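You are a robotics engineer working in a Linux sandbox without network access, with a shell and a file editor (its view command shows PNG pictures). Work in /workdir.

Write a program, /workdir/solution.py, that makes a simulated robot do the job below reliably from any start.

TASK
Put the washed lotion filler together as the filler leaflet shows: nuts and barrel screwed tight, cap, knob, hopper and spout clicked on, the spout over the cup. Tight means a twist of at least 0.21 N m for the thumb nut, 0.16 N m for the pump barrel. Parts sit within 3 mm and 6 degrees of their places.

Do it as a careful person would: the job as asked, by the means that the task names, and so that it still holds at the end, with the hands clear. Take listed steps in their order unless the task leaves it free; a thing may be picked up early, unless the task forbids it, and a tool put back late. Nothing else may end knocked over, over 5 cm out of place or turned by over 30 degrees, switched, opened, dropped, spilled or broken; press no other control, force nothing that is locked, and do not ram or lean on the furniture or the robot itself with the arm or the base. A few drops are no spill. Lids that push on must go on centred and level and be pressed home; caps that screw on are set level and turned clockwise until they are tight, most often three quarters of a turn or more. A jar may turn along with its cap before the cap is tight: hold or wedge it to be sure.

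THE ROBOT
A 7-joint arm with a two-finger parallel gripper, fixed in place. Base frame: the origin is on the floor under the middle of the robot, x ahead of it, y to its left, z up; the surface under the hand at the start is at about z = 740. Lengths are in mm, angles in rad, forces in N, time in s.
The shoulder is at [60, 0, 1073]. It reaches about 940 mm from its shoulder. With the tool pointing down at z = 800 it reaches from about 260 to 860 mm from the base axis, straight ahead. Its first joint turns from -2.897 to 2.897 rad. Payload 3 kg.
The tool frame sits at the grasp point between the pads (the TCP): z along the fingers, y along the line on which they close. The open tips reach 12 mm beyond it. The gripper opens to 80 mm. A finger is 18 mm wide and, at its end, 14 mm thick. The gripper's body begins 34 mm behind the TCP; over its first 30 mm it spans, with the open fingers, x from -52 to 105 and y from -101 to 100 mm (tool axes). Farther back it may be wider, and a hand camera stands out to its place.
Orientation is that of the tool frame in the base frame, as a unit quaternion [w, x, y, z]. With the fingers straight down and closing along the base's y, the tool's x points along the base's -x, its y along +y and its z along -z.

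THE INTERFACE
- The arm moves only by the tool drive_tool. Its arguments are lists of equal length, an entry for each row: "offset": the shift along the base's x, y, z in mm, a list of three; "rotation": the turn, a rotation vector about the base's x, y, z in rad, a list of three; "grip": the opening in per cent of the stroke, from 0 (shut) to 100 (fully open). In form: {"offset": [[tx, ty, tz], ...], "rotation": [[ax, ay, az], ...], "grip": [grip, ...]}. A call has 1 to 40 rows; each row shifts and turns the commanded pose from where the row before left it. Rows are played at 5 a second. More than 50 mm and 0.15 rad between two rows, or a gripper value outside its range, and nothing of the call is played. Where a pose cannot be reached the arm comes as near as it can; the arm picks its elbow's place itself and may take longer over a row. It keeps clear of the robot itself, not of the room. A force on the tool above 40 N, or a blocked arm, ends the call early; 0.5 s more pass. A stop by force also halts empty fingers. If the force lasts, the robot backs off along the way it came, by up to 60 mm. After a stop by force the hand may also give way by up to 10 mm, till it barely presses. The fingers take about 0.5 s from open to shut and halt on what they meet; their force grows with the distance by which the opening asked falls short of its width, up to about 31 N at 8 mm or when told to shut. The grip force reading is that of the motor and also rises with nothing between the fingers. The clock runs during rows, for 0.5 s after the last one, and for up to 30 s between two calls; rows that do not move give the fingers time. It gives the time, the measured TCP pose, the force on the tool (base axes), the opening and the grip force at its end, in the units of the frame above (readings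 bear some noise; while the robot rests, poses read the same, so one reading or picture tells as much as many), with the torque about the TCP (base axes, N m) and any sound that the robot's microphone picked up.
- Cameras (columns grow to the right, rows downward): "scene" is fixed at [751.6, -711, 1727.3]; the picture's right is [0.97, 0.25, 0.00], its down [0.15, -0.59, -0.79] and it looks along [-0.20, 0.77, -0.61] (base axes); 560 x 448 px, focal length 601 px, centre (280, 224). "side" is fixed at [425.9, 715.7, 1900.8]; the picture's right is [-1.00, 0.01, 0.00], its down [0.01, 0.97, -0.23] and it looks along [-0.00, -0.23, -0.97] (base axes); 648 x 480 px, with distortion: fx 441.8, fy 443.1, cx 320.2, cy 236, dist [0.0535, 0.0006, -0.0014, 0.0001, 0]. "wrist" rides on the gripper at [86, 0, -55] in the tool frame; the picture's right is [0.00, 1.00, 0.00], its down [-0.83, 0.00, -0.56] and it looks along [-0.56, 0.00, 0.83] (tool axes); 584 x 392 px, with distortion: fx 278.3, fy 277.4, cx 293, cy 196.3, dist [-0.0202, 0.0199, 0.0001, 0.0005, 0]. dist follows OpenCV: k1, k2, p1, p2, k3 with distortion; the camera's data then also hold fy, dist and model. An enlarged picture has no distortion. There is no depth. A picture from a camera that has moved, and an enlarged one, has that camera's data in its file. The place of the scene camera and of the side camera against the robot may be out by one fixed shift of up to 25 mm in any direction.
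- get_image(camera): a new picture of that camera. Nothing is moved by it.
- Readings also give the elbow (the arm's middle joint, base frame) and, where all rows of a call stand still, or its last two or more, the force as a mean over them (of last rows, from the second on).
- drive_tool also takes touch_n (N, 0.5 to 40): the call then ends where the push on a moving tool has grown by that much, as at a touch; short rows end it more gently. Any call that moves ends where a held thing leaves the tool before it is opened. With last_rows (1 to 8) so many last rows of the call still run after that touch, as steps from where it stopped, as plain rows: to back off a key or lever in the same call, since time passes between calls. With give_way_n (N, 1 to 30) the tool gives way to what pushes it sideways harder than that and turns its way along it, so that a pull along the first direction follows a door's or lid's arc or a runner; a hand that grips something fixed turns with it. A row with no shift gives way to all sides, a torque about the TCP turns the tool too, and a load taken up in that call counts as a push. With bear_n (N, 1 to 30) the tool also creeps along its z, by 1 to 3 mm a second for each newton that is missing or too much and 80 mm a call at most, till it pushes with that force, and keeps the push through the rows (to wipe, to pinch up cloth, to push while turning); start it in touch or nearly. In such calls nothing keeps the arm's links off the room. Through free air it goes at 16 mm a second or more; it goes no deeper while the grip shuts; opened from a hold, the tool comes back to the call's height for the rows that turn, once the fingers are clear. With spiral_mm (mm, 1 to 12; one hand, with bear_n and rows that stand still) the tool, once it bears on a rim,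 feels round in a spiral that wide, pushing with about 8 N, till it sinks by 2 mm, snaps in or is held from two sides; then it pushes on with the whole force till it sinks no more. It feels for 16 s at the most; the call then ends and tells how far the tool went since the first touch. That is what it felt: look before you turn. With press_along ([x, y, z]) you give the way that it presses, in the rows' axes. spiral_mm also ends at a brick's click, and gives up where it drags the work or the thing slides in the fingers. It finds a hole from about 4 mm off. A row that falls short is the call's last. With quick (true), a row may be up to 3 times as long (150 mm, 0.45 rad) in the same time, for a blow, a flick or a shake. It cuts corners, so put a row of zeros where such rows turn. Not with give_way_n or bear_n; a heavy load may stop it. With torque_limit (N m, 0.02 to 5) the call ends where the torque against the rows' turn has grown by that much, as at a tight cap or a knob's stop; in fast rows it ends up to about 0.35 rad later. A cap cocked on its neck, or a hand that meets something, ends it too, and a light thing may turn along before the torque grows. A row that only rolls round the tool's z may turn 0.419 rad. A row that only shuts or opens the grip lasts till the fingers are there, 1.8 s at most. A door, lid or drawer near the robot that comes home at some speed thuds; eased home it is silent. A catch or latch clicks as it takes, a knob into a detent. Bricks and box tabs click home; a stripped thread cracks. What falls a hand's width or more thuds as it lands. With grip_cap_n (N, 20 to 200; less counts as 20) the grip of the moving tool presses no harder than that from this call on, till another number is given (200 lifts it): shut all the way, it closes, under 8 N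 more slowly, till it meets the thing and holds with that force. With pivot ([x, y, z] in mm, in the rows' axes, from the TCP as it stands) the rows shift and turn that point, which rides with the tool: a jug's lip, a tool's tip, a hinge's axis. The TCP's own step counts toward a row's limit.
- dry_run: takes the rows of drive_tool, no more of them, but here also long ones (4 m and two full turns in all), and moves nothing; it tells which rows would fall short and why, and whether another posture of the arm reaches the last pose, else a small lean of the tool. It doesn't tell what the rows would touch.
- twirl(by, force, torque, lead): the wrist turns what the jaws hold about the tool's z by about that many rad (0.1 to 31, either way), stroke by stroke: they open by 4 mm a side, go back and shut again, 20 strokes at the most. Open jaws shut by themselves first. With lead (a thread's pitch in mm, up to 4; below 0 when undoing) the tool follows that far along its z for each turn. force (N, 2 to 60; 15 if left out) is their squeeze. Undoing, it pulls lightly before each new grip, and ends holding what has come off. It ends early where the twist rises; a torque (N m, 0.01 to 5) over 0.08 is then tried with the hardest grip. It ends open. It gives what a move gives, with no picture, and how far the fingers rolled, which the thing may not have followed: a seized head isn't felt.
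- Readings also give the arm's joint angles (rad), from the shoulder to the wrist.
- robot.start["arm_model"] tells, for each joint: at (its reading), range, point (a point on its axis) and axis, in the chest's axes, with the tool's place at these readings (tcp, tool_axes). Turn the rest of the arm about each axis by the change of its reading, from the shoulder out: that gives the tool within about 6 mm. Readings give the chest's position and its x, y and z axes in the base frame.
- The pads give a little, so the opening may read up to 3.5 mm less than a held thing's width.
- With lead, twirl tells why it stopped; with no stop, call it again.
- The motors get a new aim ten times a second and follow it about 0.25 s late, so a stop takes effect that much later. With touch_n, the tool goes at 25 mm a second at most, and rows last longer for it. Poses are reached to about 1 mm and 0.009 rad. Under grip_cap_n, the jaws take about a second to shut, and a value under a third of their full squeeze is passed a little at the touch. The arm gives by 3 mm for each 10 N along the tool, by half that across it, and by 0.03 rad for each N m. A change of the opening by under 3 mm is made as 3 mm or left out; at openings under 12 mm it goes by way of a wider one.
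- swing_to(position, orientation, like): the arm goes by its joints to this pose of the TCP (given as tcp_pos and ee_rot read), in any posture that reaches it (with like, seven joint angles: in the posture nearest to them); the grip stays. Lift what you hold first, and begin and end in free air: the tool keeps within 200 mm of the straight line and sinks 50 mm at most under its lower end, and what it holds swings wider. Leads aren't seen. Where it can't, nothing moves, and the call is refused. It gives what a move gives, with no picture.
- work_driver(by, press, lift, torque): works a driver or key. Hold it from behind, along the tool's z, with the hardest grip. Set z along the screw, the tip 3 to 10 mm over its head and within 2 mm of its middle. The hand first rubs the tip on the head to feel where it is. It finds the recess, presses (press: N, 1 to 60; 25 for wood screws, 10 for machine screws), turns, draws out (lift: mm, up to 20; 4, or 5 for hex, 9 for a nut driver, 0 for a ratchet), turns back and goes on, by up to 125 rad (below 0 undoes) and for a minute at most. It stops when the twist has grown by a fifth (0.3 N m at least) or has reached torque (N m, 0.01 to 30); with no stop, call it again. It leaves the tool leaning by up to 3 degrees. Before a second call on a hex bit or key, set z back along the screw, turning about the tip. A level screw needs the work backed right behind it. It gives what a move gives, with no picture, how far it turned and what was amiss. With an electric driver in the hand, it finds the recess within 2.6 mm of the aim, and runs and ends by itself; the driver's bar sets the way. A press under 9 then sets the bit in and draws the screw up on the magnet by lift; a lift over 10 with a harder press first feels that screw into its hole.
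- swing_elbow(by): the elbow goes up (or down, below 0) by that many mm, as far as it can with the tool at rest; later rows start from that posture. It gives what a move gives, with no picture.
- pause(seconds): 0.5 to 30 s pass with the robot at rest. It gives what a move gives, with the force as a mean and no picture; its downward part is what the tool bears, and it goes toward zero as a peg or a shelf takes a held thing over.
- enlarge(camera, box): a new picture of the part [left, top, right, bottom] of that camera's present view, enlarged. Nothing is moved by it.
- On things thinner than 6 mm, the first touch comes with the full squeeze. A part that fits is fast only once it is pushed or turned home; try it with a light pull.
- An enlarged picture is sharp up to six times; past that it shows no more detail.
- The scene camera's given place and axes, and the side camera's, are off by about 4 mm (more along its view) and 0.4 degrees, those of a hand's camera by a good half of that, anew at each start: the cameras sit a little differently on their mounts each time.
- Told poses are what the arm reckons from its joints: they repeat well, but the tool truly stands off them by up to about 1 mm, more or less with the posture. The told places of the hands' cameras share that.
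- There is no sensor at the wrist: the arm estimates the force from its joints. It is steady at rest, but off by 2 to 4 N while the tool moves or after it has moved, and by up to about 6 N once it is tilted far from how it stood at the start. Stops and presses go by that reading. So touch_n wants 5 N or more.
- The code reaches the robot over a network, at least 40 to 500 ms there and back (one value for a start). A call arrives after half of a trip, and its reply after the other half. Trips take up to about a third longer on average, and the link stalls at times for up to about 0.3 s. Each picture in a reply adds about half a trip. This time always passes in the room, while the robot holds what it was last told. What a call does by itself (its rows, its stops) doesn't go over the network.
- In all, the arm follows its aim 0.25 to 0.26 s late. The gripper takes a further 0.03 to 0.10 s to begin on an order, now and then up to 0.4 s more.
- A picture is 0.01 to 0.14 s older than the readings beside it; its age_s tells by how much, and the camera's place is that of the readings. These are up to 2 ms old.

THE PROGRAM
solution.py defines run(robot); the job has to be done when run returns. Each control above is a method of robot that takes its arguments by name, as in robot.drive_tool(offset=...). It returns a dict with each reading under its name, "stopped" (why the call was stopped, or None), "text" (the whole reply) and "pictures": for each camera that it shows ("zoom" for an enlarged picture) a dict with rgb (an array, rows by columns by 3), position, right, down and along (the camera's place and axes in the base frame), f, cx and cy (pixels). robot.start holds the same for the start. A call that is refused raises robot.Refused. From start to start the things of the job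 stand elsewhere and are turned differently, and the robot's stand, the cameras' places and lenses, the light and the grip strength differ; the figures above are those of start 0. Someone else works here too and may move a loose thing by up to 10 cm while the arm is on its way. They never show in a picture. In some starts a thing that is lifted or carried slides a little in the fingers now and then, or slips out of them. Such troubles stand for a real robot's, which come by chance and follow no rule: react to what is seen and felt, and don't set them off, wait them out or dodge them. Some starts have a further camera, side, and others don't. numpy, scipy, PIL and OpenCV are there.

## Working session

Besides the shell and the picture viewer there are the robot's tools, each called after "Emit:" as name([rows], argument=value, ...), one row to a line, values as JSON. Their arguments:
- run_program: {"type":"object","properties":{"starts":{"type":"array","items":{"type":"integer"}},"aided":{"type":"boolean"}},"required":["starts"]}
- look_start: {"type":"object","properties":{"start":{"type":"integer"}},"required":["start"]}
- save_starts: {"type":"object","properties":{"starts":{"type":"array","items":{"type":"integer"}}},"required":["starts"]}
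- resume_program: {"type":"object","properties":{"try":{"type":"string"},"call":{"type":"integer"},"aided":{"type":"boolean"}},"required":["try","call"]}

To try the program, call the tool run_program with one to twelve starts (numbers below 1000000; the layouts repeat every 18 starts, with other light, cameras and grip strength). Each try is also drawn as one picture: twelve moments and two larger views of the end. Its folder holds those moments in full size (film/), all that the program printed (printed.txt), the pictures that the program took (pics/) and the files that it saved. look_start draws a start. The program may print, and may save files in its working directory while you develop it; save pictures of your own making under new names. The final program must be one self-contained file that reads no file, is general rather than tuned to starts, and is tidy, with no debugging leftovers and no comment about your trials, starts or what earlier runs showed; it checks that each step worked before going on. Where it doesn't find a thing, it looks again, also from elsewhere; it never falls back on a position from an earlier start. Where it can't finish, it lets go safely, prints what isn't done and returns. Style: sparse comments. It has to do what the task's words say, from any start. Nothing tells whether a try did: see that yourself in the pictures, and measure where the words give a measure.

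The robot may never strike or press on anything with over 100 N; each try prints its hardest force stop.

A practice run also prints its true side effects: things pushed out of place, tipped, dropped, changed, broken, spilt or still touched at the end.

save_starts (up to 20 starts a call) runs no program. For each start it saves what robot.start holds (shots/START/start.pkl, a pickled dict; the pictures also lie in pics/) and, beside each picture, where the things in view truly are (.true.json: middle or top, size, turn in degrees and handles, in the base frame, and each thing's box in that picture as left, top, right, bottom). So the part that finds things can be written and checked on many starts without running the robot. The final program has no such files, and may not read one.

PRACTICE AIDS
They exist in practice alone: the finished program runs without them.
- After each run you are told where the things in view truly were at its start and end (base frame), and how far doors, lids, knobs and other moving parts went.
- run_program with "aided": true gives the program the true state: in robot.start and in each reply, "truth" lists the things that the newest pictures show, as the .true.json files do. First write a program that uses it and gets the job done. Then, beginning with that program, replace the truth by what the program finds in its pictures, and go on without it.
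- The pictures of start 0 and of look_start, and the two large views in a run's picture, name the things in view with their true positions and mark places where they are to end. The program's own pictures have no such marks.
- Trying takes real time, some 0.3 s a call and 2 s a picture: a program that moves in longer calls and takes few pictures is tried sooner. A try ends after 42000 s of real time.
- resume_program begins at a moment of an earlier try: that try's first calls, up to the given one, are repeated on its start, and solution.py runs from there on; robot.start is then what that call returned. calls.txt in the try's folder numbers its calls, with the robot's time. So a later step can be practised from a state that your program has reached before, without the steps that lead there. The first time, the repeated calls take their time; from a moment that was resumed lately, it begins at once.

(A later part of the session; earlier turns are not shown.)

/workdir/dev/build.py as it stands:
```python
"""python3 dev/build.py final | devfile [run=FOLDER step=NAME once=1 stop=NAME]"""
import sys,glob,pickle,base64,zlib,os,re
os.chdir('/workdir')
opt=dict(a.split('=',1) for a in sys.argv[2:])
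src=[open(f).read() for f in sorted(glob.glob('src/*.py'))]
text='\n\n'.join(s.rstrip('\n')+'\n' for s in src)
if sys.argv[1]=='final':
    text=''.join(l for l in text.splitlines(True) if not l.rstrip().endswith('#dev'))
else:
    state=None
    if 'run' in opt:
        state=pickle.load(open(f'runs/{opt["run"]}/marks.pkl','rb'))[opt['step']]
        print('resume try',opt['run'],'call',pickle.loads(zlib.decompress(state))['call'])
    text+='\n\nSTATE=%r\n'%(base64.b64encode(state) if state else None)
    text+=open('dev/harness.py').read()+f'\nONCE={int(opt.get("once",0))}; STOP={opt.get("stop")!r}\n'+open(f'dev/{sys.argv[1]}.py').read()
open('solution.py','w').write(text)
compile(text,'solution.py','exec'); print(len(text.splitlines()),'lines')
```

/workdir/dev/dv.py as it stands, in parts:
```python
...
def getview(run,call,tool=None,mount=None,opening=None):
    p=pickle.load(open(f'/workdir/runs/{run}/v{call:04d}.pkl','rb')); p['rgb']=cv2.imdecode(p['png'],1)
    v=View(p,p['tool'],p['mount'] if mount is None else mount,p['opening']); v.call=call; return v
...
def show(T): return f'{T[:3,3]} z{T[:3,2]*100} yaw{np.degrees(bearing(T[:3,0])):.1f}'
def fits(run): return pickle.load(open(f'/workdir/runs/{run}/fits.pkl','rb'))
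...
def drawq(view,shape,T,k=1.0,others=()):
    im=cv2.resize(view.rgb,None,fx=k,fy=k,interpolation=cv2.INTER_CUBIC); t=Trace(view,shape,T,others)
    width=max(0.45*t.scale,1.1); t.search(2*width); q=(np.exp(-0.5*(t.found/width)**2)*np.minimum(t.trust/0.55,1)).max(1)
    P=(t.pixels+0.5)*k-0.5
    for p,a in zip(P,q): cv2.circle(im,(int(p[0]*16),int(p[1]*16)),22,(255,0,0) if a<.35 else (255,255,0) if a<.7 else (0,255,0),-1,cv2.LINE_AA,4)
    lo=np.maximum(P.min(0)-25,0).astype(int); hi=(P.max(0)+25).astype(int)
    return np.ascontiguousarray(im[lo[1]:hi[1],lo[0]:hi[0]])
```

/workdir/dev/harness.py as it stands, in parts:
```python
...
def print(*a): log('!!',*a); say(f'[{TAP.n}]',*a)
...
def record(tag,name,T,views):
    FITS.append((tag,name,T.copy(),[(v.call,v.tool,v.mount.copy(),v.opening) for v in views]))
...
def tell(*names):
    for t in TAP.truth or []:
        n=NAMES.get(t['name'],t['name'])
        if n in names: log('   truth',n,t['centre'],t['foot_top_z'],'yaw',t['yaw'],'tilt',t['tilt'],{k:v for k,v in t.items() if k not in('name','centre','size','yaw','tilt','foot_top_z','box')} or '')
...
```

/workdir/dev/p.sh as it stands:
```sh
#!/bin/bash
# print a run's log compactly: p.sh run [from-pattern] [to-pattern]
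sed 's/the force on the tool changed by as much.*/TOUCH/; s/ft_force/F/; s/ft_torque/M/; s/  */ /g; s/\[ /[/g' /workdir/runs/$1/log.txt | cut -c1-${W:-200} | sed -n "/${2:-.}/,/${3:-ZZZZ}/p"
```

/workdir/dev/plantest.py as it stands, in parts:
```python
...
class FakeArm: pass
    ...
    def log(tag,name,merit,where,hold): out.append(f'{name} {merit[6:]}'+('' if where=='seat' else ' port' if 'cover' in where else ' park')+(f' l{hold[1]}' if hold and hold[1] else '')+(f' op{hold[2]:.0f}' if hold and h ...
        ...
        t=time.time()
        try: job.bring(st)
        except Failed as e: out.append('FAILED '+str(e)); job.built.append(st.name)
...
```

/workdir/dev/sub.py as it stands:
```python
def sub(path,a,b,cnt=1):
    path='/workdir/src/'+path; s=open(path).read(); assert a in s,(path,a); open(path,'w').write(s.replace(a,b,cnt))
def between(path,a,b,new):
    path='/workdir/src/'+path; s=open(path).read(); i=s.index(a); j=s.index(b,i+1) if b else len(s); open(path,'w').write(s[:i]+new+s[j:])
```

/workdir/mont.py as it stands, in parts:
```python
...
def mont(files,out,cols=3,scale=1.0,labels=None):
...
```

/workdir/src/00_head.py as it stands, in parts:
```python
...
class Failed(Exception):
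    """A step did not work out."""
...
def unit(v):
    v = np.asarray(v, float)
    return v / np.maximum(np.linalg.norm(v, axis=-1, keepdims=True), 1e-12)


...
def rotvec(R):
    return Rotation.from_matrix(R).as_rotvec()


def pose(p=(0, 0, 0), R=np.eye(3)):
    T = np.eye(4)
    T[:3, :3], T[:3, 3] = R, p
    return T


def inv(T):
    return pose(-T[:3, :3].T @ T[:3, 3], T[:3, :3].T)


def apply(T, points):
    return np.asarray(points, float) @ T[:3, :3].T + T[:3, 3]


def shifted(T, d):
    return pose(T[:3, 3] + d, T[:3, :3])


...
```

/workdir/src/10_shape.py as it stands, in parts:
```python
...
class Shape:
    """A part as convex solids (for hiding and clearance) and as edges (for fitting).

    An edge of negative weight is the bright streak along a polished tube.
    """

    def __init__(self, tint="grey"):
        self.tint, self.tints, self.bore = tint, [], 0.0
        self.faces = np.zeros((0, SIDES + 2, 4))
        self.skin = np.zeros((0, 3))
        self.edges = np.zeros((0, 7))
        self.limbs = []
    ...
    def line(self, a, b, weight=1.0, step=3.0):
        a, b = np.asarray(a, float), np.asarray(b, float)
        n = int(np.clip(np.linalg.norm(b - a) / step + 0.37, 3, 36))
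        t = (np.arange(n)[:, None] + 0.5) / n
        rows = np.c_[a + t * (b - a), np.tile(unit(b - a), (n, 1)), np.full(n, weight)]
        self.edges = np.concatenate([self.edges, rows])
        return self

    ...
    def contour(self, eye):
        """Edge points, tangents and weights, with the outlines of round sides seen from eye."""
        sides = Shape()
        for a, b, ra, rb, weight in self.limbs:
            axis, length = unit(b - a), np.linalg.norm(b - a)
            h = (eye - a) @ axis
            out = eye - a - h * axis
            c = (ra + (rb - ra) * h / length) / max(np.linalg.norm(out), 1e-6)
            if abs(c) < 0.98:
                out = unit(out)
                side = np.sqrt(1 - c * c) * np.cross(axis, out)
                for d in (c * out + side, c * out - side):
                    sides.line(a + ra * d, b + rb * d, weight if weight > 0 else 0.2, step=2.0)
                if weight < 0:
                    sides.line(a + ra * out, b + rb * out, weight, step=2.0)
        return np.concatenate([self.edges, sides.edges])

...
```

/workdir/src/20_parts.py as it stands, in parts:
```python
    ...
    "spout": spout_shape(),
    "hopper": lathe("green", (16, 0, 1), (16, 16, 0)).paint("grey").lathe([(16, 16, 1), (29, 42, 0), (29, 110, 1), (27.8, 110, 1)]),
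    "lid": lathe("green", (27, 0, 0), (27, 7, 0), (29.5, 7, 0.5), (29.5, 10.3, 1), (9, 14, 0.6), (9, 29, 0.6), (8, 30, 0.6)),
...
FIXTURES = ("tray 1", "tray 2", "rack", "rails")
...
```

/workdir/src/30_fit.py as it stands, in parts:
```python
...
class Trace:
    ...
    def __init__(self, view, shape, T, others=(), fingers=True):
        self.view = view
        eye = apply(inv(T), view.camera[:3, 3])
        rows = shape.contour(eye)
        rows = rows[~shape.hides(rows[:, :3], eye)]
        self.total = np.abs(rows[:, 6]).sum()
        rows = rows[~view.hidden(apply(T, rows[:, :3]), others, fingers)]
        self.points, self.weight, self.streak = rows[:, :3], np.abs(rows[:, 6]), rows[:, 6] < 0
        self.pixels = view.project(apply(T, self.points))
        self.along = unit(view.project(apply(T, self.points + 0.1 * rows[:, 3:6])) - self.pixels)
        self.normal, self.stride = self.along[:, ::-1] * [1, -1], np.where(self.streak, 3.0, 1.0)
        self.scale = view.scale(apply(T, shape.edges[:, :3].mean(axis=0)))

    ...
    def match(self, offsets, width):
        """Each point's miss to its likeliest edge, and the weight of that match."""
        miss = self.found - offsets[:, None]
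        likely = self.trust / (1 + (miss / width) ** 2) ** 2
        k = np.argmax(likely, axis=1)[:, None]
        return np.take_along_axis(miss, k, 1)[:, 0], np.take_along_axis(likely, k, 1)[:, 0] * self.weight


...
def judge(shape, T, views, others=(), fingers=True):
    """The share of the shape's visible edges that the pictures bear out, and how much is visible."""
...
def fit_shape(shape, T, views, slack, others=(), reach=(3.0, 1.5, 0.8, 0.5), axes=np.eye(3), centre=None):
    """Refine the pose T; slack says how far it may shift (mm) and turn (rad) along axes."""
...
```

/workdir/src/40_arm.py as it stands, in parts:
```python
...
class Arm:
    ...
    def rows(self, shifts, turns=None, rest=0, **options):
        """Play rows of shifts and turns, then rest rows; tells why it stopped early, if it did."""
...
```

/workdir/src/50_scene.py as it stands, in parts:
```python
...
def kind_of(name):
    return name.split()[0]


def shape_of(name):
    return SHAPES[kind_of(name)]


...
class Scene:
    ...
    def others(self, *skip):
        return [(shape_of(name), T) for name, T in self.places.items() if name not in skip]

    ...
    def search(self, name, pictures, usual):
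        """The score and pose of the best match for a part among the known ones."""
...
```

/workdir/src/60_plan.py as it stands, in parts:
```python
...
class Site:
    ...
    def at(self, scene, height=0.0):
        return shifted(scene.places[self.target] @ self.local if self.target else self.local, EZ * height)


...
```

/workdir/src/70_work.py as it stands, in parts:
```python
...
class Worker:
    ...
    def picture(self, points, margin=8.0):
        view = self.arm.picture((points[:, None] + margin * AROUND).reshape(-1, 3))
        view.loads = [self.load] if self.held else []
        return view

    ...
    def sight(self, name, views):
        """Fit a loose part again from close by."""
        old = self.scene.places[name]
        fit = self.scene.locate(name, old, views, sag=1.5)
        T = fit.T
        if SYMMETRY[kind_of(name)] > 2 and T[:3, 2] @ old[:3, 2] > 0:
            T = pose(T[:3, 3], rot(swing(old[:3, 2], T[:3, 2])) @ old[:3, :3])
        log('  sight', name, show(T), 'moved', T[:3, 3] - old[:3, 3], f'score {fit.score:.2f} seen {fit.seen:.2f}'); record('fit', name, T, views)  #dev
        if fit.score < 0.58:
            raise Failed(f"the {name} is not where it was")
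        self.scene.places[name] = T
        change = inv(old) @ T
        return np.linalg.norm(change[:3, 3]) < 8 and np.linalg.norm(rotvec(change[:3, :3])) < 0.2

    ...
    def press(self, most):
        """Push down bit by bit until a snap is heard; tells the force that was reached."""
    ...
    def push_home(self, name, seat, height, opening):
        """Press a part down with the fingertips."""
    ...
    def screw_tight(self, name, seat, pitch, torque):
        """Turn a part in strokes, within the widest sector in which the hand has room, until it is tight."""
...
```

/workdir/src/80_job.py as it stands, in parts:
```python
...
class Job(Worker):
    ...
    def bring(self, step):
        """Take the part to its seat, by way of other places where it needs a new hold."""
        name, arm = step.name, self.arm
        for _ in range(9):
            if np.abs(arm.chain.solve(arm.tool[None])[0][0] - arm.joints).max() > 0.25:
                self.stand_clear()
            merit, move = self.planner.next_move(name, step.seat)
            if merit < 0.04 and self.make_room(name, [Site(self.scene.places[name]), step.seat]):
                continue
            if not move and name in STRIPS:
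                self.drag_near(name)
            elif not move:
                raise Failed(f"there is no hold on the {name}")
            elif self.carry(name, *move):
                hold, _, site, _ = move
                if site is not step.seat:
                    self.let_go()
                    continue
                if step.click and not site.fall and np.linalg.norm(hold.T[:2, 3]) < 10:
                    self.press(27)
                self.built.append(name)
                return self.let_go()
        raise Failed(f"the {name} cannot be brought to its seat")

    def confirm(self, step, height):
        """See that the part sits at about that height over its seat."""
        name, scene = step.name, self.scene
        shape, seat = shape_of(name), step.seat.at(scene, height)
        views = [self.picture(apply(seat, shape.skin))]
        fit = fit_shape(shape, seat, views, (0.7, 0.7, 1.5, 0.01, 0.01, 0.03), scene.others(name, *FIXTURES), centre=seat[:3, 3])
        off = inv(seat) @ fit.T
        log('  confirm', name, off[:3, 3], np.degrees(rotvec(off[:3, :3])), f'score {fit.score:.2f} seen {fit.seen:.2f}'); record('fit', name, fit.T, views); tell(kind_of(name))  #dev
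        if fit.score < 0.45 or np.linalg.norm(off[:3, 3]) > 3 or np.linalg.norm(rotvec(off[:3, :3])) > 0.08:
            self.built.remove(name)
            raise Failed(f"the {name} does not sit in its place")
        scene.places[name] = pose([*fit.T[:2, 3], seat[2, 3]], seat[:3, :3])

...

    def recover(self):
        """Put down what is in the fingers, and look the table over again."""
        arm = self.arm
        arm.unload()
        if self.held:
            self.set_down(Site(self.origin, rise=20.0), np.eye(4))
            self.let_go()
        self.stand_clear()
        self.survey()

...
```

View /tmp/f.png

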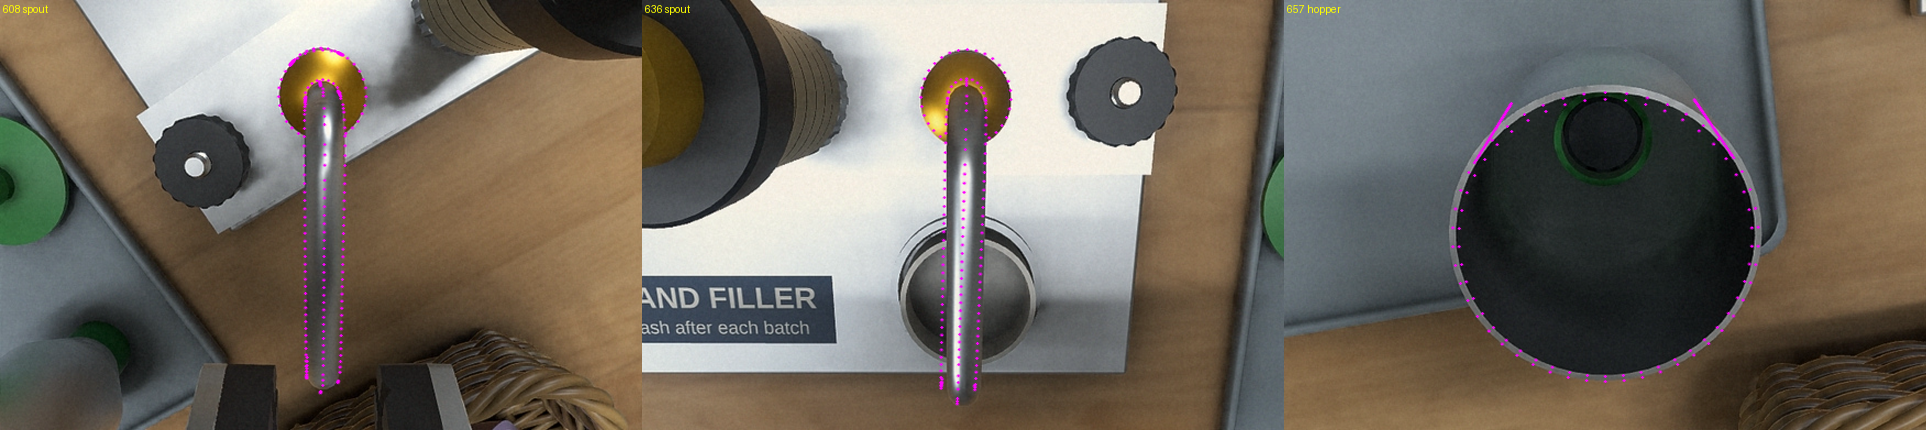

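```bash
cd /workdir && cat > /tmp/e.py <<'EOF'
exec(open('/workdir/dev/sub.py').read())
sub('20_parts.py',"(29, 110, 1), (27.8, 110, 1)])","(29, 110, 0.4), (27.8, 110, 1.6)])")
sub('10_shape.py',"""                for d in (c * out + side, c * out - side):
                    sides.line(a + ra * d, b + rb * d, weight if weight > 0 else 0.2, step=2.0)
                if weight < 0:
""","""                streak = weight < 0 and np.linalg.norm(eye - a) > 260
                for d in (c * out + side, c * out - side):
                    sides.line(a + ra * d, b + rb * d, weight if weight > 0 else 0.2 if streak else 0.7, step=2.0)
                if streak:
""")
sub('10_shape.py',"is the bright streak along a polished tube.","is the bright streak by which a polished tube shows from afar.")
EOF
python3 /tmp/e.py && cat > /tmp/t.py <<'EOF'
exec(open('/workdir/dev/dv.py').read())
ims=[]
for run,name in (('027_start0','spout'),('027_start0','hopper')):
  for tag,n,T,vs in fits(run):
    if n!=name: continue
    V=[getview(run,*v) for v in vs]
    if n=='hopper': T=shifted(T,[-2.75,-.86,4.28])
    f=fit_shape(shape_of(n),T,V,(2,2,1.5,.05,.05,.05),reach=(5,3,1.5,.8,.5))
    print(tag,vs[-1][0],show(T),'->',show(f.T),round(f.score,2))
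    ims.append(drawq(V[-1],shape_of(n),f.T))
mont(ims,'/tmp/f.png',4,1.0)
EOF
python3 /tmp/t.py
```

```text
fit 577 [626.36 249.47 756.68] z[ 98.76 -15.71   0.  ] yaw81.0 -> [626.24 249.46 756.56] z[ 98.78 -15.55   0.15] yaw80.2 0.91
fit 579 [626.43 249.62 756.67] z[ 98.73 -15.9    0.  ] yaw80.8 -> [626.09 249.63 756.49] z[ 98.77 -15.65  -0.02] yaw81.1 0.85
hand 584 [625.84 248.9  791.32] z[ 98.77 -15.66  -0.11] yaw81.6 -> [625.74 248.9  791.3 ] z[ 98.78 -15.56  -0.06] yaw81.4 0.91
hand 596 [427.48 438.68 828.73] z[ 0.06  1.18 99.99] yaw104.1 -> [427.43 438.85 828.58] z[  0.31   0.01 100.  ] yaw104.3 0.95
fit 606 [428.33 439.85 795.61] z[ 3.06  4.12 99.87] yaw103.0 -> [428.2  439.81 794.92] z[ 6.06  4.75 99.7 ] yaw103.0 0.89
fit 608 [428.28 439.78 794.56] z[ 5.64  5.08 99.71] yaw103.0 -> [428.12 439.77 793.43] z[ 6.13  5.   99.69] yaw102.9 0.91
hand 615 [428.58 440.22 828.95] z[ 5.62  4.51 99.74] yaw102.9 -> [428.53 440.2  828.29] z[ 5.91  4.43 99.73] yaw102.8 0.96
hand 627 [427.39 438.76 829.57] z[ -0.11   0.05 100.  ] yaw-45.6 -> [427.4  438.8  829.18] z[ -0.24  -0.28 100.  ] yaw-45.6 0.96
fit 636 [425.14 438.41 791.66] z[ -0.38  -0.42 100.  ] yaw-47.6 -> [426.23 439.59 793.11] z[-5.7  -5.79 99.67] yaw-46.4 0.93
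fit 657 [580.93 357.36 745.  ] z[  0.   0. 100.] yaw64.9 -> [593.83 366.64 743.76] z[-10.33  -8.44  99.11] yaw65.1 0.82
```

View /tmp/f.png

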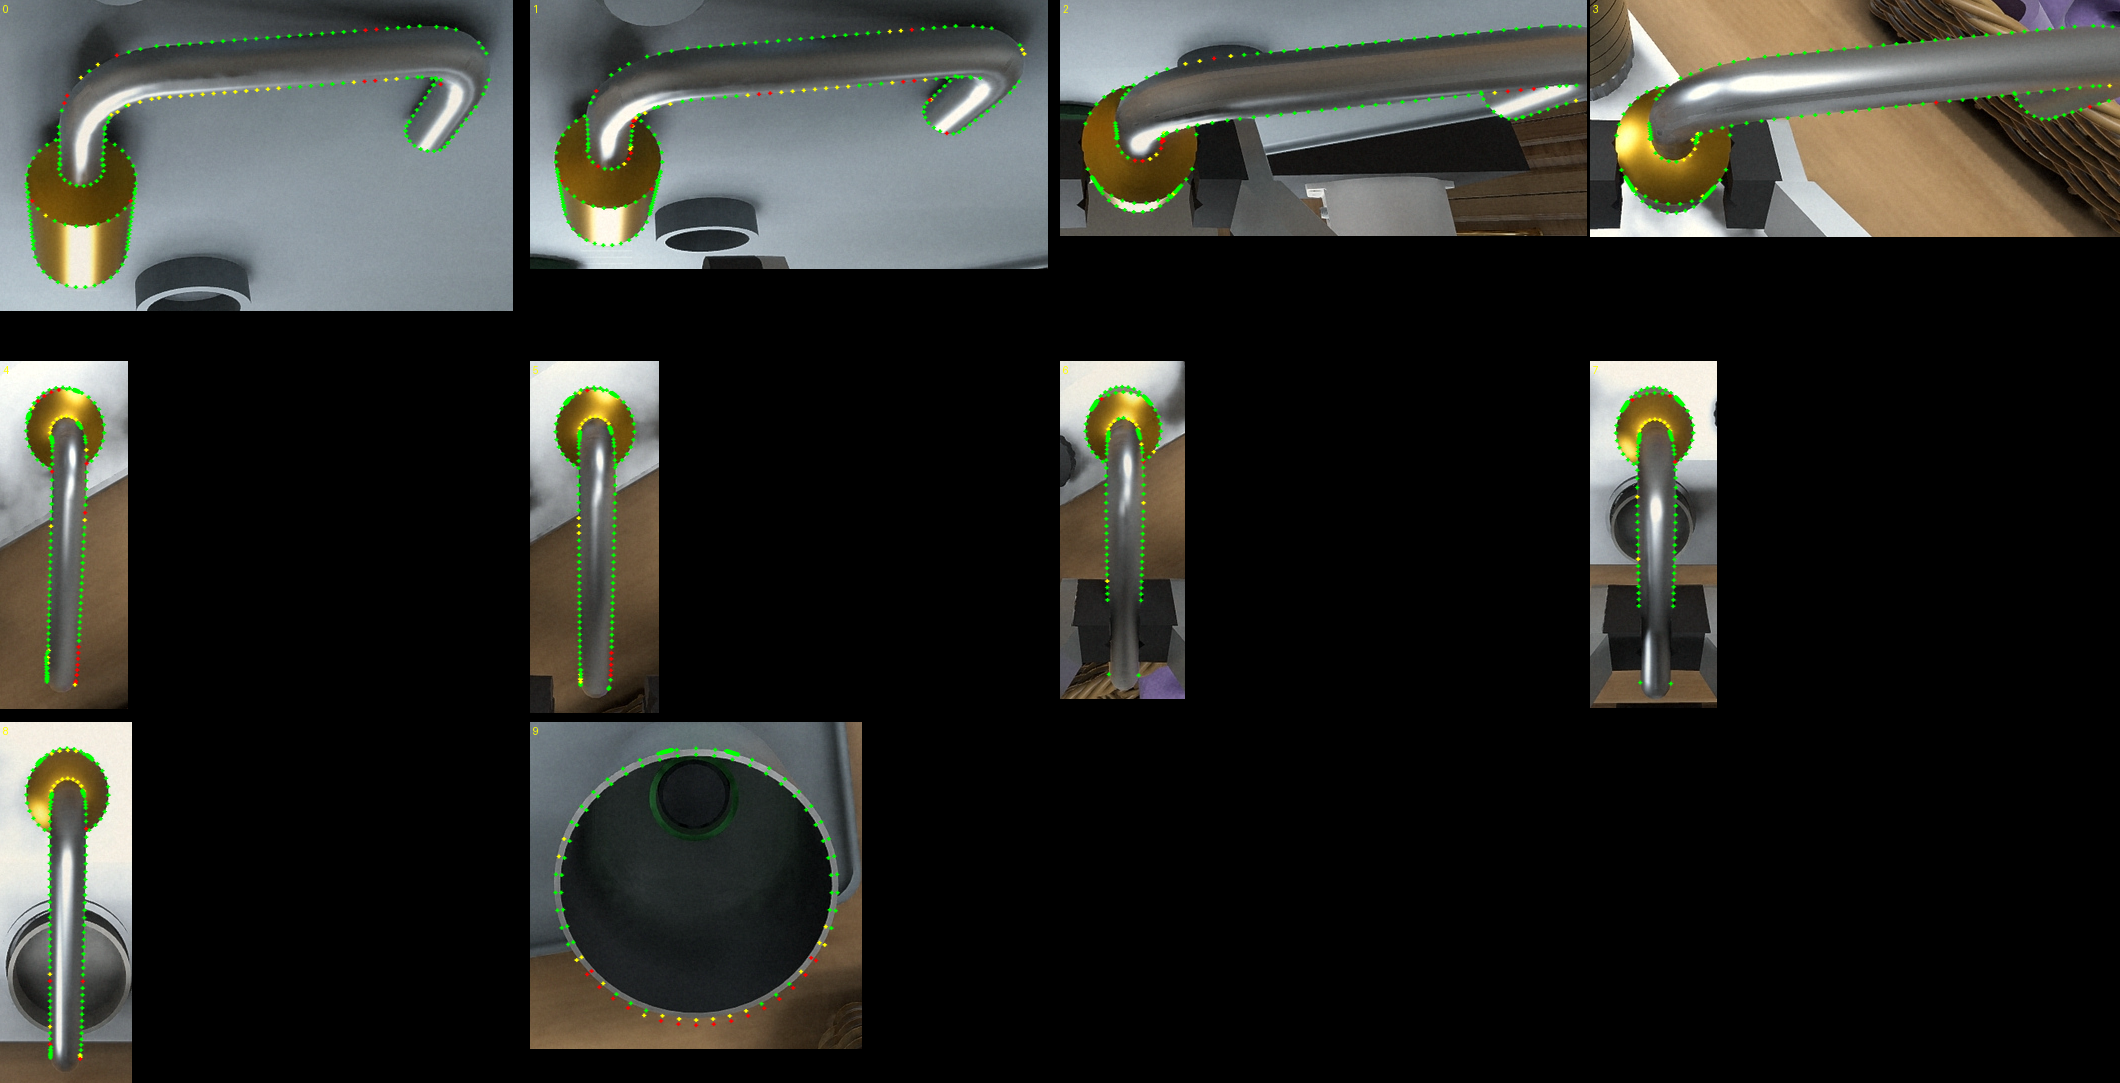

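```bash
cd /workdir && cat > /tmp/e.py <<'EOF'
exec(open('/workdir/dev/sub.py').read())
sub('30_fit.py',"""        self.total = np.abs(rows[:, 6]).sum()
""","""        rows[:, 6] *= np.linalg.norm(np.cross(rows[:, 3:6], unit(eye - rows[:, :3])), axis=1)
        self.total = np.abs(rows[:, 6]).sum()
""")
EOF
python3 /tmp/e.py && python3 /tmp/t.py | tail -3; cat dev/findtest.py
```

```text
hand 627 [427.39 438.76 829.57] z[ -0.11   0.05 100.  ] yaw-45.6 -> [427.42 438.83 829.25] z[ -0.21  -0.25 100.  ] yaw-45.6 0.94
fit 636 [425.14 438.41 791.66] z[ -0.38  -0.42 100.  ] yaw-47.6 -> [426.17 439.58 793.03] z[-5.28 -5.45 99.71] yaw-46.3 0.91
fit 657 [580.93 357.36 745.  ] z[  0.   0. 100.] yaw64.9 -> [581.94 356.69 743.28] z[  0.35   0.5  100.  ] yaw64.9 0.94
exec(open('/workdir/dev/dv.py').read())
import time
MM=pickle.load(open('/workdir/dev/mounts2.pkl','rb'))
ALL=['base','tray 1','tray 2','cover','gasket','block','lid','knob','hopper','barrel','piston','cap','valve 1','valve 2','nut 1','nut 2','spout','collar','cup']
ims=[]; VERBOSE=True
for run in sys.argv[1:] or RUNS:
    d,V,m=load2(run); m[:]=MM[run]; sc=Scene(None); L={}
    def log(tag,name,*a):
        if 'try' in tag: f,t,s=map(float,a[-1].split()); L.setdefault(name,[]).append((f*min(t+.15,1)*min(.5+s,1),np.array(a[0][1:a[0].index(']')].split(),float)))
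    t=time.time(); miss=sc.find(ALL,V['survey']); out=f'{run[4:]} {time.time()-t:.0f}s missing {miss}'
    for n,T in sc.places.items():
        tr=np.array([t['centre'] for t in d['truth'] if NAMES.get(t['name'],t['name'])==kind_of(n)]+[[0,0,0]]); c=apply(T,shape_of(n).middle)
        e=(c-tr)[np.argmin(np.linalg.norm(c-tr,axis=1))]; sco=sorted(L[n],key=lambda x:-x[0]); same=[P[:3,3] for k,P in sc.places.items() if kind_of(k)==kind_of(n)]
        second=max([s for s,p in sco if min(np.linalg.norm(p-q) for q in same)>10]+[0])
        tilt=np.degrees(np.arccos(np.clip(T[2,2],-1,1)))
        bad=np.linalg.norm(e)>4.2 and kind_of(n) not in('tray','hopper')
        if bad or sco[0][0]<0.75 or second>sco[0][0]-0.2 or 2<tilt<88 or tilt>92: out+=f'\n    {n} {sco[0][0]:.2f}/{second:.2f} tilt {tilt:.0f}'+(f' ERR {e}' if bad else '')
    print(out)
    for key in('piston','gasket'):
        v=min(V['survey'],key=lambda v:np.linalg.norm(v.camera[:2,3]-sc.places[key][:2,3])); ims.append(draw(v,sc.others(),1,crop=False)[:,:470])
mont(ims,'/tmp/f.png',4,1)
```

```bash
cd /workdir && sed -i 's/Scene(None)/Scene()/' dev/findtest.py && (python3 dev/findtest.py > /tmp/find.txt 2>&1 &) ; python3 dev/build.py job once=1 run=027_start0 step=hopper
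```

```text
resume try 027_start0 call 654
1868 lines
```

Emit:
resume_program(try="027_start0", call=654, aided=true)

```text
start 0: the program ran to its end; ended at 1725 s after 48 calls; force stops 0; side effects: none; picture: runs/028_start0/film.png
truly, at the start (base frame, mm): filler base middle [361.0, 452.0, 777.0], turned -46.0 degrees; valve block middle [213.0, 739.0, 759.0], turned -45.0 degrees; check valve middle [-35.0, 633.0, 759.0], turned 179.0 degrees; check valve middle [46.0, 601.0, 759.0], turned 134.0 degrees; gasket middle [103.0, 629.0, 755.0], turned -45.0 degrees; port cover middle [158.0, 684.0, 766.0], turned -45.0 degrees; piston middle [576.0, 221.0, 812.0], turned -45.0 degrees; dose collar middle [602.0, 112.0, 753.0], turned -135.0 degrees; drip cup middle [415.0, 220.0, 756.0], turned -117.0 degrees; hopper lid middle [501.0, 309.0, 760.0], turned -5.0 degrees; thumb nut middle [74.0, 553.0, 753.0], turned -45.0 degrees; thumb nut middle [213.0, 385.0, 748.0], turned -146.0 degrees; pump barrel middle [647.0, 292.0, 792.0], turned -45.0 degrees; barrel cap middle [498.0, 143.0, 754.0], turned -45.0 degrees; plunger knob middle [534.0, 97.0, 758.0], turned 118.0 degrees; spout middle [657.0, 210.0, 754.0], turned 82.0 degrees
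truly, at the end (base frame, mm): filler base middle [361.0, 451.0, 777.0], turned -46.0 degrees; valve block middle [390.0, 479.0, 765.0], turned -46.0 degrees; gasket middle [390.0, 479.0, 781.0], turned -46.0 degrees; port cover middle [389.0, 480.0, 796.0], turned -46.0 degrees; dose collar middle [390.0, 479.0, 902.0], turned -173.0 degrees; drip cup middle [375.0, 387.0, 762.0], turned -26.0 degrees; hopper lid middle [462.0, 235.0, 760.0], turned -11.0 degrees; thumb nut middle [320.0, 551.0, 801.0], turned -61.0 degrees; thumb nut middle [459.0, 407.0, 801.0], turned 134.0 degrees; pump barrel middle [389.0, 480.0, 841.0], turned 14.0 degrees; barrel cap middle [389.0, 480.0, 885.0], turned 15.0 degrees; plunger knob middle [390.0, 479.0, 939.0], turned 161.0 degrees; spout middle [403.0, 416.0, 827.0], turned -45.0 degrees; hopper middle [351.0, 519.0, 848.0], turned 25.0 degrees; filler pump tray middle [569.0, 214.0, 750.0], turned -45.0 degrees; small wicker basket middle [646.0, 575.0, 775.0], turned -45.0 degrees
[702] lid: the lid is not where it was
[702] Stopped: the lid is not where it was. Not done: lid.
end 702 calls 1725 s, cpu 4
```

```bash
cd /workdir && W=230 dev/p.sh 028_start0 | grep -v "travel"; cat /tmp/find.txt
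```

```text
[654 0s] == mark hopper cpu 0
[654 0s] plan hopper merit 0.78 seat (array([0. , 0. , 103.85]), 0.25, 12)
[657 1640s] sight hopper [582.26 357.3 743.21] z[0. 0. 100.] yaw64.9 moved [1.33 -0.06 -1.78] score 0.94 seen 1.00
[659 1643s] sight hopper [582.33 357.19 743.44] z[0. 0. 100.] yaw64.9 moved [0.07 -0.11 0.23] score 0.86 seen 1.00
[660 1645s] trim [-0.38 -0.72 0.18] [1.47 4.32 -0.94]
[661 1647s] trim [-0.02 0.22 -0.03] [-5.77 2.27 0.88]
[662 1648s] trim [-0.59 -0.03 0.13] [3.76 -3.4 -0.29]
[664 1652s] gripped hopper 57.0 30.7 off [0.65 -0.02 0.63] [0.84 -1.84 2.72]
[666 1654s] in hand hopper [-0.01 -0. -0.17] [0.14 -0.41 0.04] score 0.93 seen 0.95
[672 1668s] target cover [-7. 29. 50.] [-60. -46. 50.] moved [1.6 2.46 -0.2 ] yaw -45.69 score 0.89 seen 0.21
[676 1678s] in hand hopper [-0.07 0.03 0.03] [-0.02 -0.14 -0.01] score 0.97 seen 0.95
[677 1679s] trim [0.7 0.02 0. ] [2.56 2.48 0. ]
[678 1681s] trim [-0.5 -0.38 0. ] [2.56 2.48 0. ]
[679 1682s] trim [-0.3 0.72 0. ] [-7.01 -0.14 0. ]
[681 1685s] sink gap -0.30 off [0.03 -0.03] [-0.3 -1.6 6.8]
[688 1694s] > drive_tool {} | F: [1.0, -0.4, 14.7] mean force: [1.0, -0.36, 14.61] opening: 57.0 heard: snap
[688 1694s] pressed 1.3 [1.25 0.99 8.18] 'snap'
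[693 1701s] confirm hopper [0.09 -0.02 -0.48] [-0. -0.06 0. ] score 0.98 seen 1.00
[693 1701s] truth hopper [351.0, 519.0, 848.0] [793.0, 903.0] yaw 25.0 tilt 0 
[693 1701s] == mark lid cpu 3
[696 1707s] plan lid merit 0.96 seat (array([0., 0., 28.]), 0.0, 12)
[700 1721s] sight lid [501.16 309.88 743.77] z[0. 0. 100.] yaw165.6 moved [0.83 0.61 -1.16] score 0.90 seen 1.00
[702 1725s] sight lid [501.15 309.86 743.81] z[0. 0. 100.] yaw165.6 moved [-0.01 -0.01 0.04] score 0.48 seen 1.00
[702 1725s] !! lid: the lid is not where it was
[702 1725s] !! Stopped: the lid is not where it was. Not done: lid.
start19 14s missing []
start27 15s missing []
    barrel 0.72/0.50 tilt 90
start18 15s missing []
    barrel 0.72/0.34 tilt 0
start20 18s missing []
    barrel 0.71/0.35 tilt 90
    nut 2 0.80/0.00 tilt 15
    spout 0.72/0.29 tilt 90
start21 15s missing []
    spout 0.77/0.41 tilt 90 ERR [ 0.59 -4.5  -3.41]
start23 14s missing []
    spout 0.83/0.31 tilt 90 ERR [ 1.62 -1.11 -6.45]
start24 14s missing []
    collar 0.91/0.00 tilt 2
start26 15s missing []
    barrel 0.74/0.32 tilt 90
    nut 2 0.80/0.00 tilt 13
start30 16s missing []
    barrel 0.74/0.25 tilt 90
    spout 0.81/0.30 tilt 2
start33 17s missing []
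    barrel 0.78/0.66 tilt 90
    cup 0.82/0.40 tilt 3
start31 15s missing []
    cover 0.86/0.00 tilt 4
    nut 2 0.84/0.00 tilt 16
start35 17s missing []
    spout 0.79/0.33 tilt 90 ERR [ 0.7  -3.24 -3.44]
```

```bash
cd /workdir && ls runs/028_start0 | grep -v "^v0" ; ls runs/028_start0/film | head -30; cat runs/028_start0/printed.txt; du -sh runs; df -h /workdir | tail -1
```

```text
calls.txt
film
film.png
fits.pkl
log.txt
marks.pkl
pics
printed.txt
solution.py
00_1465s.png
01_1465s.png
02_1543s.png
03_1543s.png
04_1543s.png
05_1625s.png
06_1625s.png
07_1710s.png
08_1710s.png
09_1710s.png
10_1725s.png
11_1725s.png
[702] lid: the lid is not where it was
[702] Stopped: the lid is not where it was. Not done: lid.
end 702 calls 1725 s, cpu 4
816M	runs
/dev/vda        252G  2.4G   79G   3% /
```

```bash
cd /workdir && cat > /tmp/e.py <<'EOF'
exec(open('/workdir/dev/sub.py').read())
sub('70_work.py',"""        if fit.score < 0.58:
""","""        if judge(shape_of(name), T, views[-1:], self.scene.others(name, "rails")).score < 0.55:
""")
between('80_job.py',"    def confirm(self","    def recover(self",'''    def sits(self, step, height=0.0):
        """Whether the part is seen to sit at that height over its seat."""
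        name, scene = step.name, self.scene
        shape, seat = shape_of(name), step.seat.at(scene, height)
        views = [self.picture(apply(seat, shape.skin))]
        droop = 0.05 if name == "spout" else 0.01
        fit = fit_shape(shape, seat, views, (1, 1, 1.5, droop, droop, 0.03), scene.others(name, *FIXTURES), centre=seat[:3, 3])
        off = inv(seat) @ fit.T
        turn = rotvec(off[:3, :3])
        log('  confirm', name, off[:3, 3], np.degrees(turn), f'score {fit.score:.2f} seen {fit.seen:.2f}'); record('fit', name, fit.T, views); tell(kind_of(name))  #dev
        if fit.score < 0.45 or np.linalg.norm(off[:3, 3]) > 3.5 or np.linalg.norm(turn[:2]) > 0.07 + droop or abs(turn[2]) > 0.05:
            return False
        scene.places[name] = pose([*fit.T[:2, 3], seat[2, 3]], seat[:3, :3])
        return True

    def install(self, step):
        name, seat = step.name, step.seat
        if name not in self.built:
            self.bring(step)
            if not self.sits(step, seat.rest if step.thread else 0.0):
                raise Failed(f"the {name} does not sit in its place")
            self.built.append(name)
        if step.thread:
            self.screw_tight(name, seat, *step.thread)
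        elif step.click and not self.arm.heard.endswith("snap"):
            self.push_home(name, seat, *step.click)
        else:
            return
        if not self.sits(step):
            raise Failed(f"the {name} is not home")

''')
sub('80_job.py',"""                    self.press(27)
                self.built.append(name)
""","""                    self.press(27)
                elif name == "lid":
                    self.press(12)
""")
EOF
python3 /tmp/e.py; sed -i 's/        try: job.bring(st)$/        try: job.bring(st); job.built.append(st.name)/' dev/plantest.py
cat > dev/brief.py <<'EOF'
import sys,re,glob,os
num=lambda s:[float(x) for x in re.findall(r'-?\d+\.?\d*(?:e-?\d+)?',s)]
for pat in sys.argv[1:]:
  for d in sorted(glob.glob(f'/workdir/runs/{pat}*'),key=lambda d:int(d.split('start')[1])):
    st=int(d.split('start')[1]); print('#####',os.path.basename(d),'layout',st%18); step=''; sinks=0; snaps=[]; last=''
    for l in open(d+'/log.txt'):
        l=re.sub(r' +',' ',l.rstrip()).replace('[ ','['); m=re.match(r'\[(\d+) (\d+)s\] ?(.*)',l)
        if not m: print('    ',l[:150]); continue
        n,t=m[1],m[3].strip(); out=None
        if t.startswith('== mark'): step=' '.join(t.split()[2:-2]); continue
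        if t.startswith('!!') or t.startswith('SHORT') or t.startswith('doubtful'): out=t
        elif t.startswith('survey') and 'stray 19 missing []' not in t: out=t
        elif t.startswith('calibrated') and num(t)[-1]<0.8: out=t
        elif t.startswith('plan'):
            if ' seat ' not in t or float(t.split('merit ')[1][:4])<0.2: out=re.sub(r'array|\(|\)|z\[.*?\]','',t)
        elif t.startswith('>'):
            if 'passed its limit' in t: out='FORCE '+re.search(r'limit at \d+ N',t)[0]+' '+t[2:40]
            elif 'heard' in t and 'heard: snap' not in t: out='HEARD '+t.split('heard:')[1][:60]
            elif 'stopped' in t and not re.search('twist at the wrist rose|sank and bears',t): out=t[2:14]+t[t.index('stopped'):]
        elif t.startswith('sink'):
            if num(t)[0]>=1.6 or num(t)[0]<-2.2: out=t
        elif t.startswith('pressed'):
            v=num(t); snaps.append(f'{step}:{v[3]:.0f}'+('' if 'snap' in t else '(no)'))
        elif t.startswith('in hand'):
            v=num(t.split('[',1)[1])
            if max(map(abs,v[:3]))>1.8 or max(map(abs,v[3:6]))>4 or v[6]<0.7: out=t
        elif t.startswith('sight'):
            v=num(t.split('moved')[1])
            if max(map(abs,v[:3]))>4 or v[3]<0.68: out=t
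        elif t.startswith('target'):
            v=num(t.split('moved')[1])
            if max(map(abs,v[:3]))>3 or v[4]<0.65: out=t
        elif t.startswith('confirm'):
            v=num(t.split('[',1)[1])
            if max(map(abs,v[:3]))>2 or abs(v[5])>1.5 or v[6]<0.65: out=t
        elif t.startswith('gripped'):
            v=num(t.split('off')[1])
            if max(map(abs,v[:3]))>2.7: out=t
        elif t.startswith('twirl'): last=t
        if t.startswith('confirm') and last: snaps.append(f'{step}:{num(last)[0]:.0f}rad'); last=''
        if out: print(f' {n} {step}:',out[:int(os.environ.get('W',170))])
    print('   ',' '.join(snaps),'|',open(d+'/printed.txt').read().strip().split('\n')[-1][:80])
EOF
python3 dev/brief.py 026; python3 dev/build.py job
```

```text
##### 026_start0 layout 0
 60 block: drive_tool {stopped in row 5: the force on the tool changed by as much as was asked; the commanded pose now lies on the row's line, as far along as the tool got
 90 valve 1: drive_tool {stopped in row 5: the force on the tool changed by as much as was asked; the commanded pose now lies on the row's line, as far along as the tool got
 120 valve 2: drive_tool {stopped in row 5: the force on the tool changed by as much as was asked; the commanded pose now lies on the row's line, as far along as the tool got
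 147 gasket: FORCE limit at 40 N drive_tool {'touch_n': 7} | ft_force: 
 201 nut 1: drive_tool {stopped in row 5: the force on the tool changed by as much as was asked; the commanded pose now lies on the row's line, as far along as the tool got
 279 nut 2: drive_tool {stopped in row 5: the force on the tool changed by as much as was asked; the commanded pose now lies on the row's line, as far along as the tool got
 382 barrel: drive_tool {stopped in row 4: the force on the tool changed by as much as was asked; the commanded pose now lies on the row's line, as far along as the tool got
 466 cap: drive_tool {stopped in row 3: the force on the tool changed by as much as was asked; the commanded pose now lies on the row's line, as far along as the tool got
 561 cup: target base [-60. 36. 50.] [34. -20. 50.] moved [-0.12 0.64 -0.03] yaw -45.69 score 0.64 seen 0.09
 568 cup: drive_tool {stopped in row 4: the force on the tool changed by as much as was asked; the commanded pose now lies on the row's line, as far along as the tool got
 568 cup: sink gap 1.75 off [-0.02 -0.58] [-0.7 -1.1 -0.2]
 573 spout: plan spout merit 0.04 via cover [428.12 441.22 792.14]  yaw104.3 [-5.32, 0.53, 21.72], 1.1, 12
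 608 spout: sight spout [414.53 443.92 756.67] z[47.27 4.84 87.99] yaw103.8 moved [-12.35 4.02 -39.27] score 0.78 seen 0.42
 609 spout: plan spout merit 0.00 seat None
 609 spout: !! spout: there is no hold on the spout
 609 spout: !! Stopped: there is no hold on the spout. Not done: spout, hopper, lid.
    nut 1:38rad nut 2:38rad barrel:12rad cap:16 knob:13 | end 609 calls 1547 s, cpu 70
1876 lines
```

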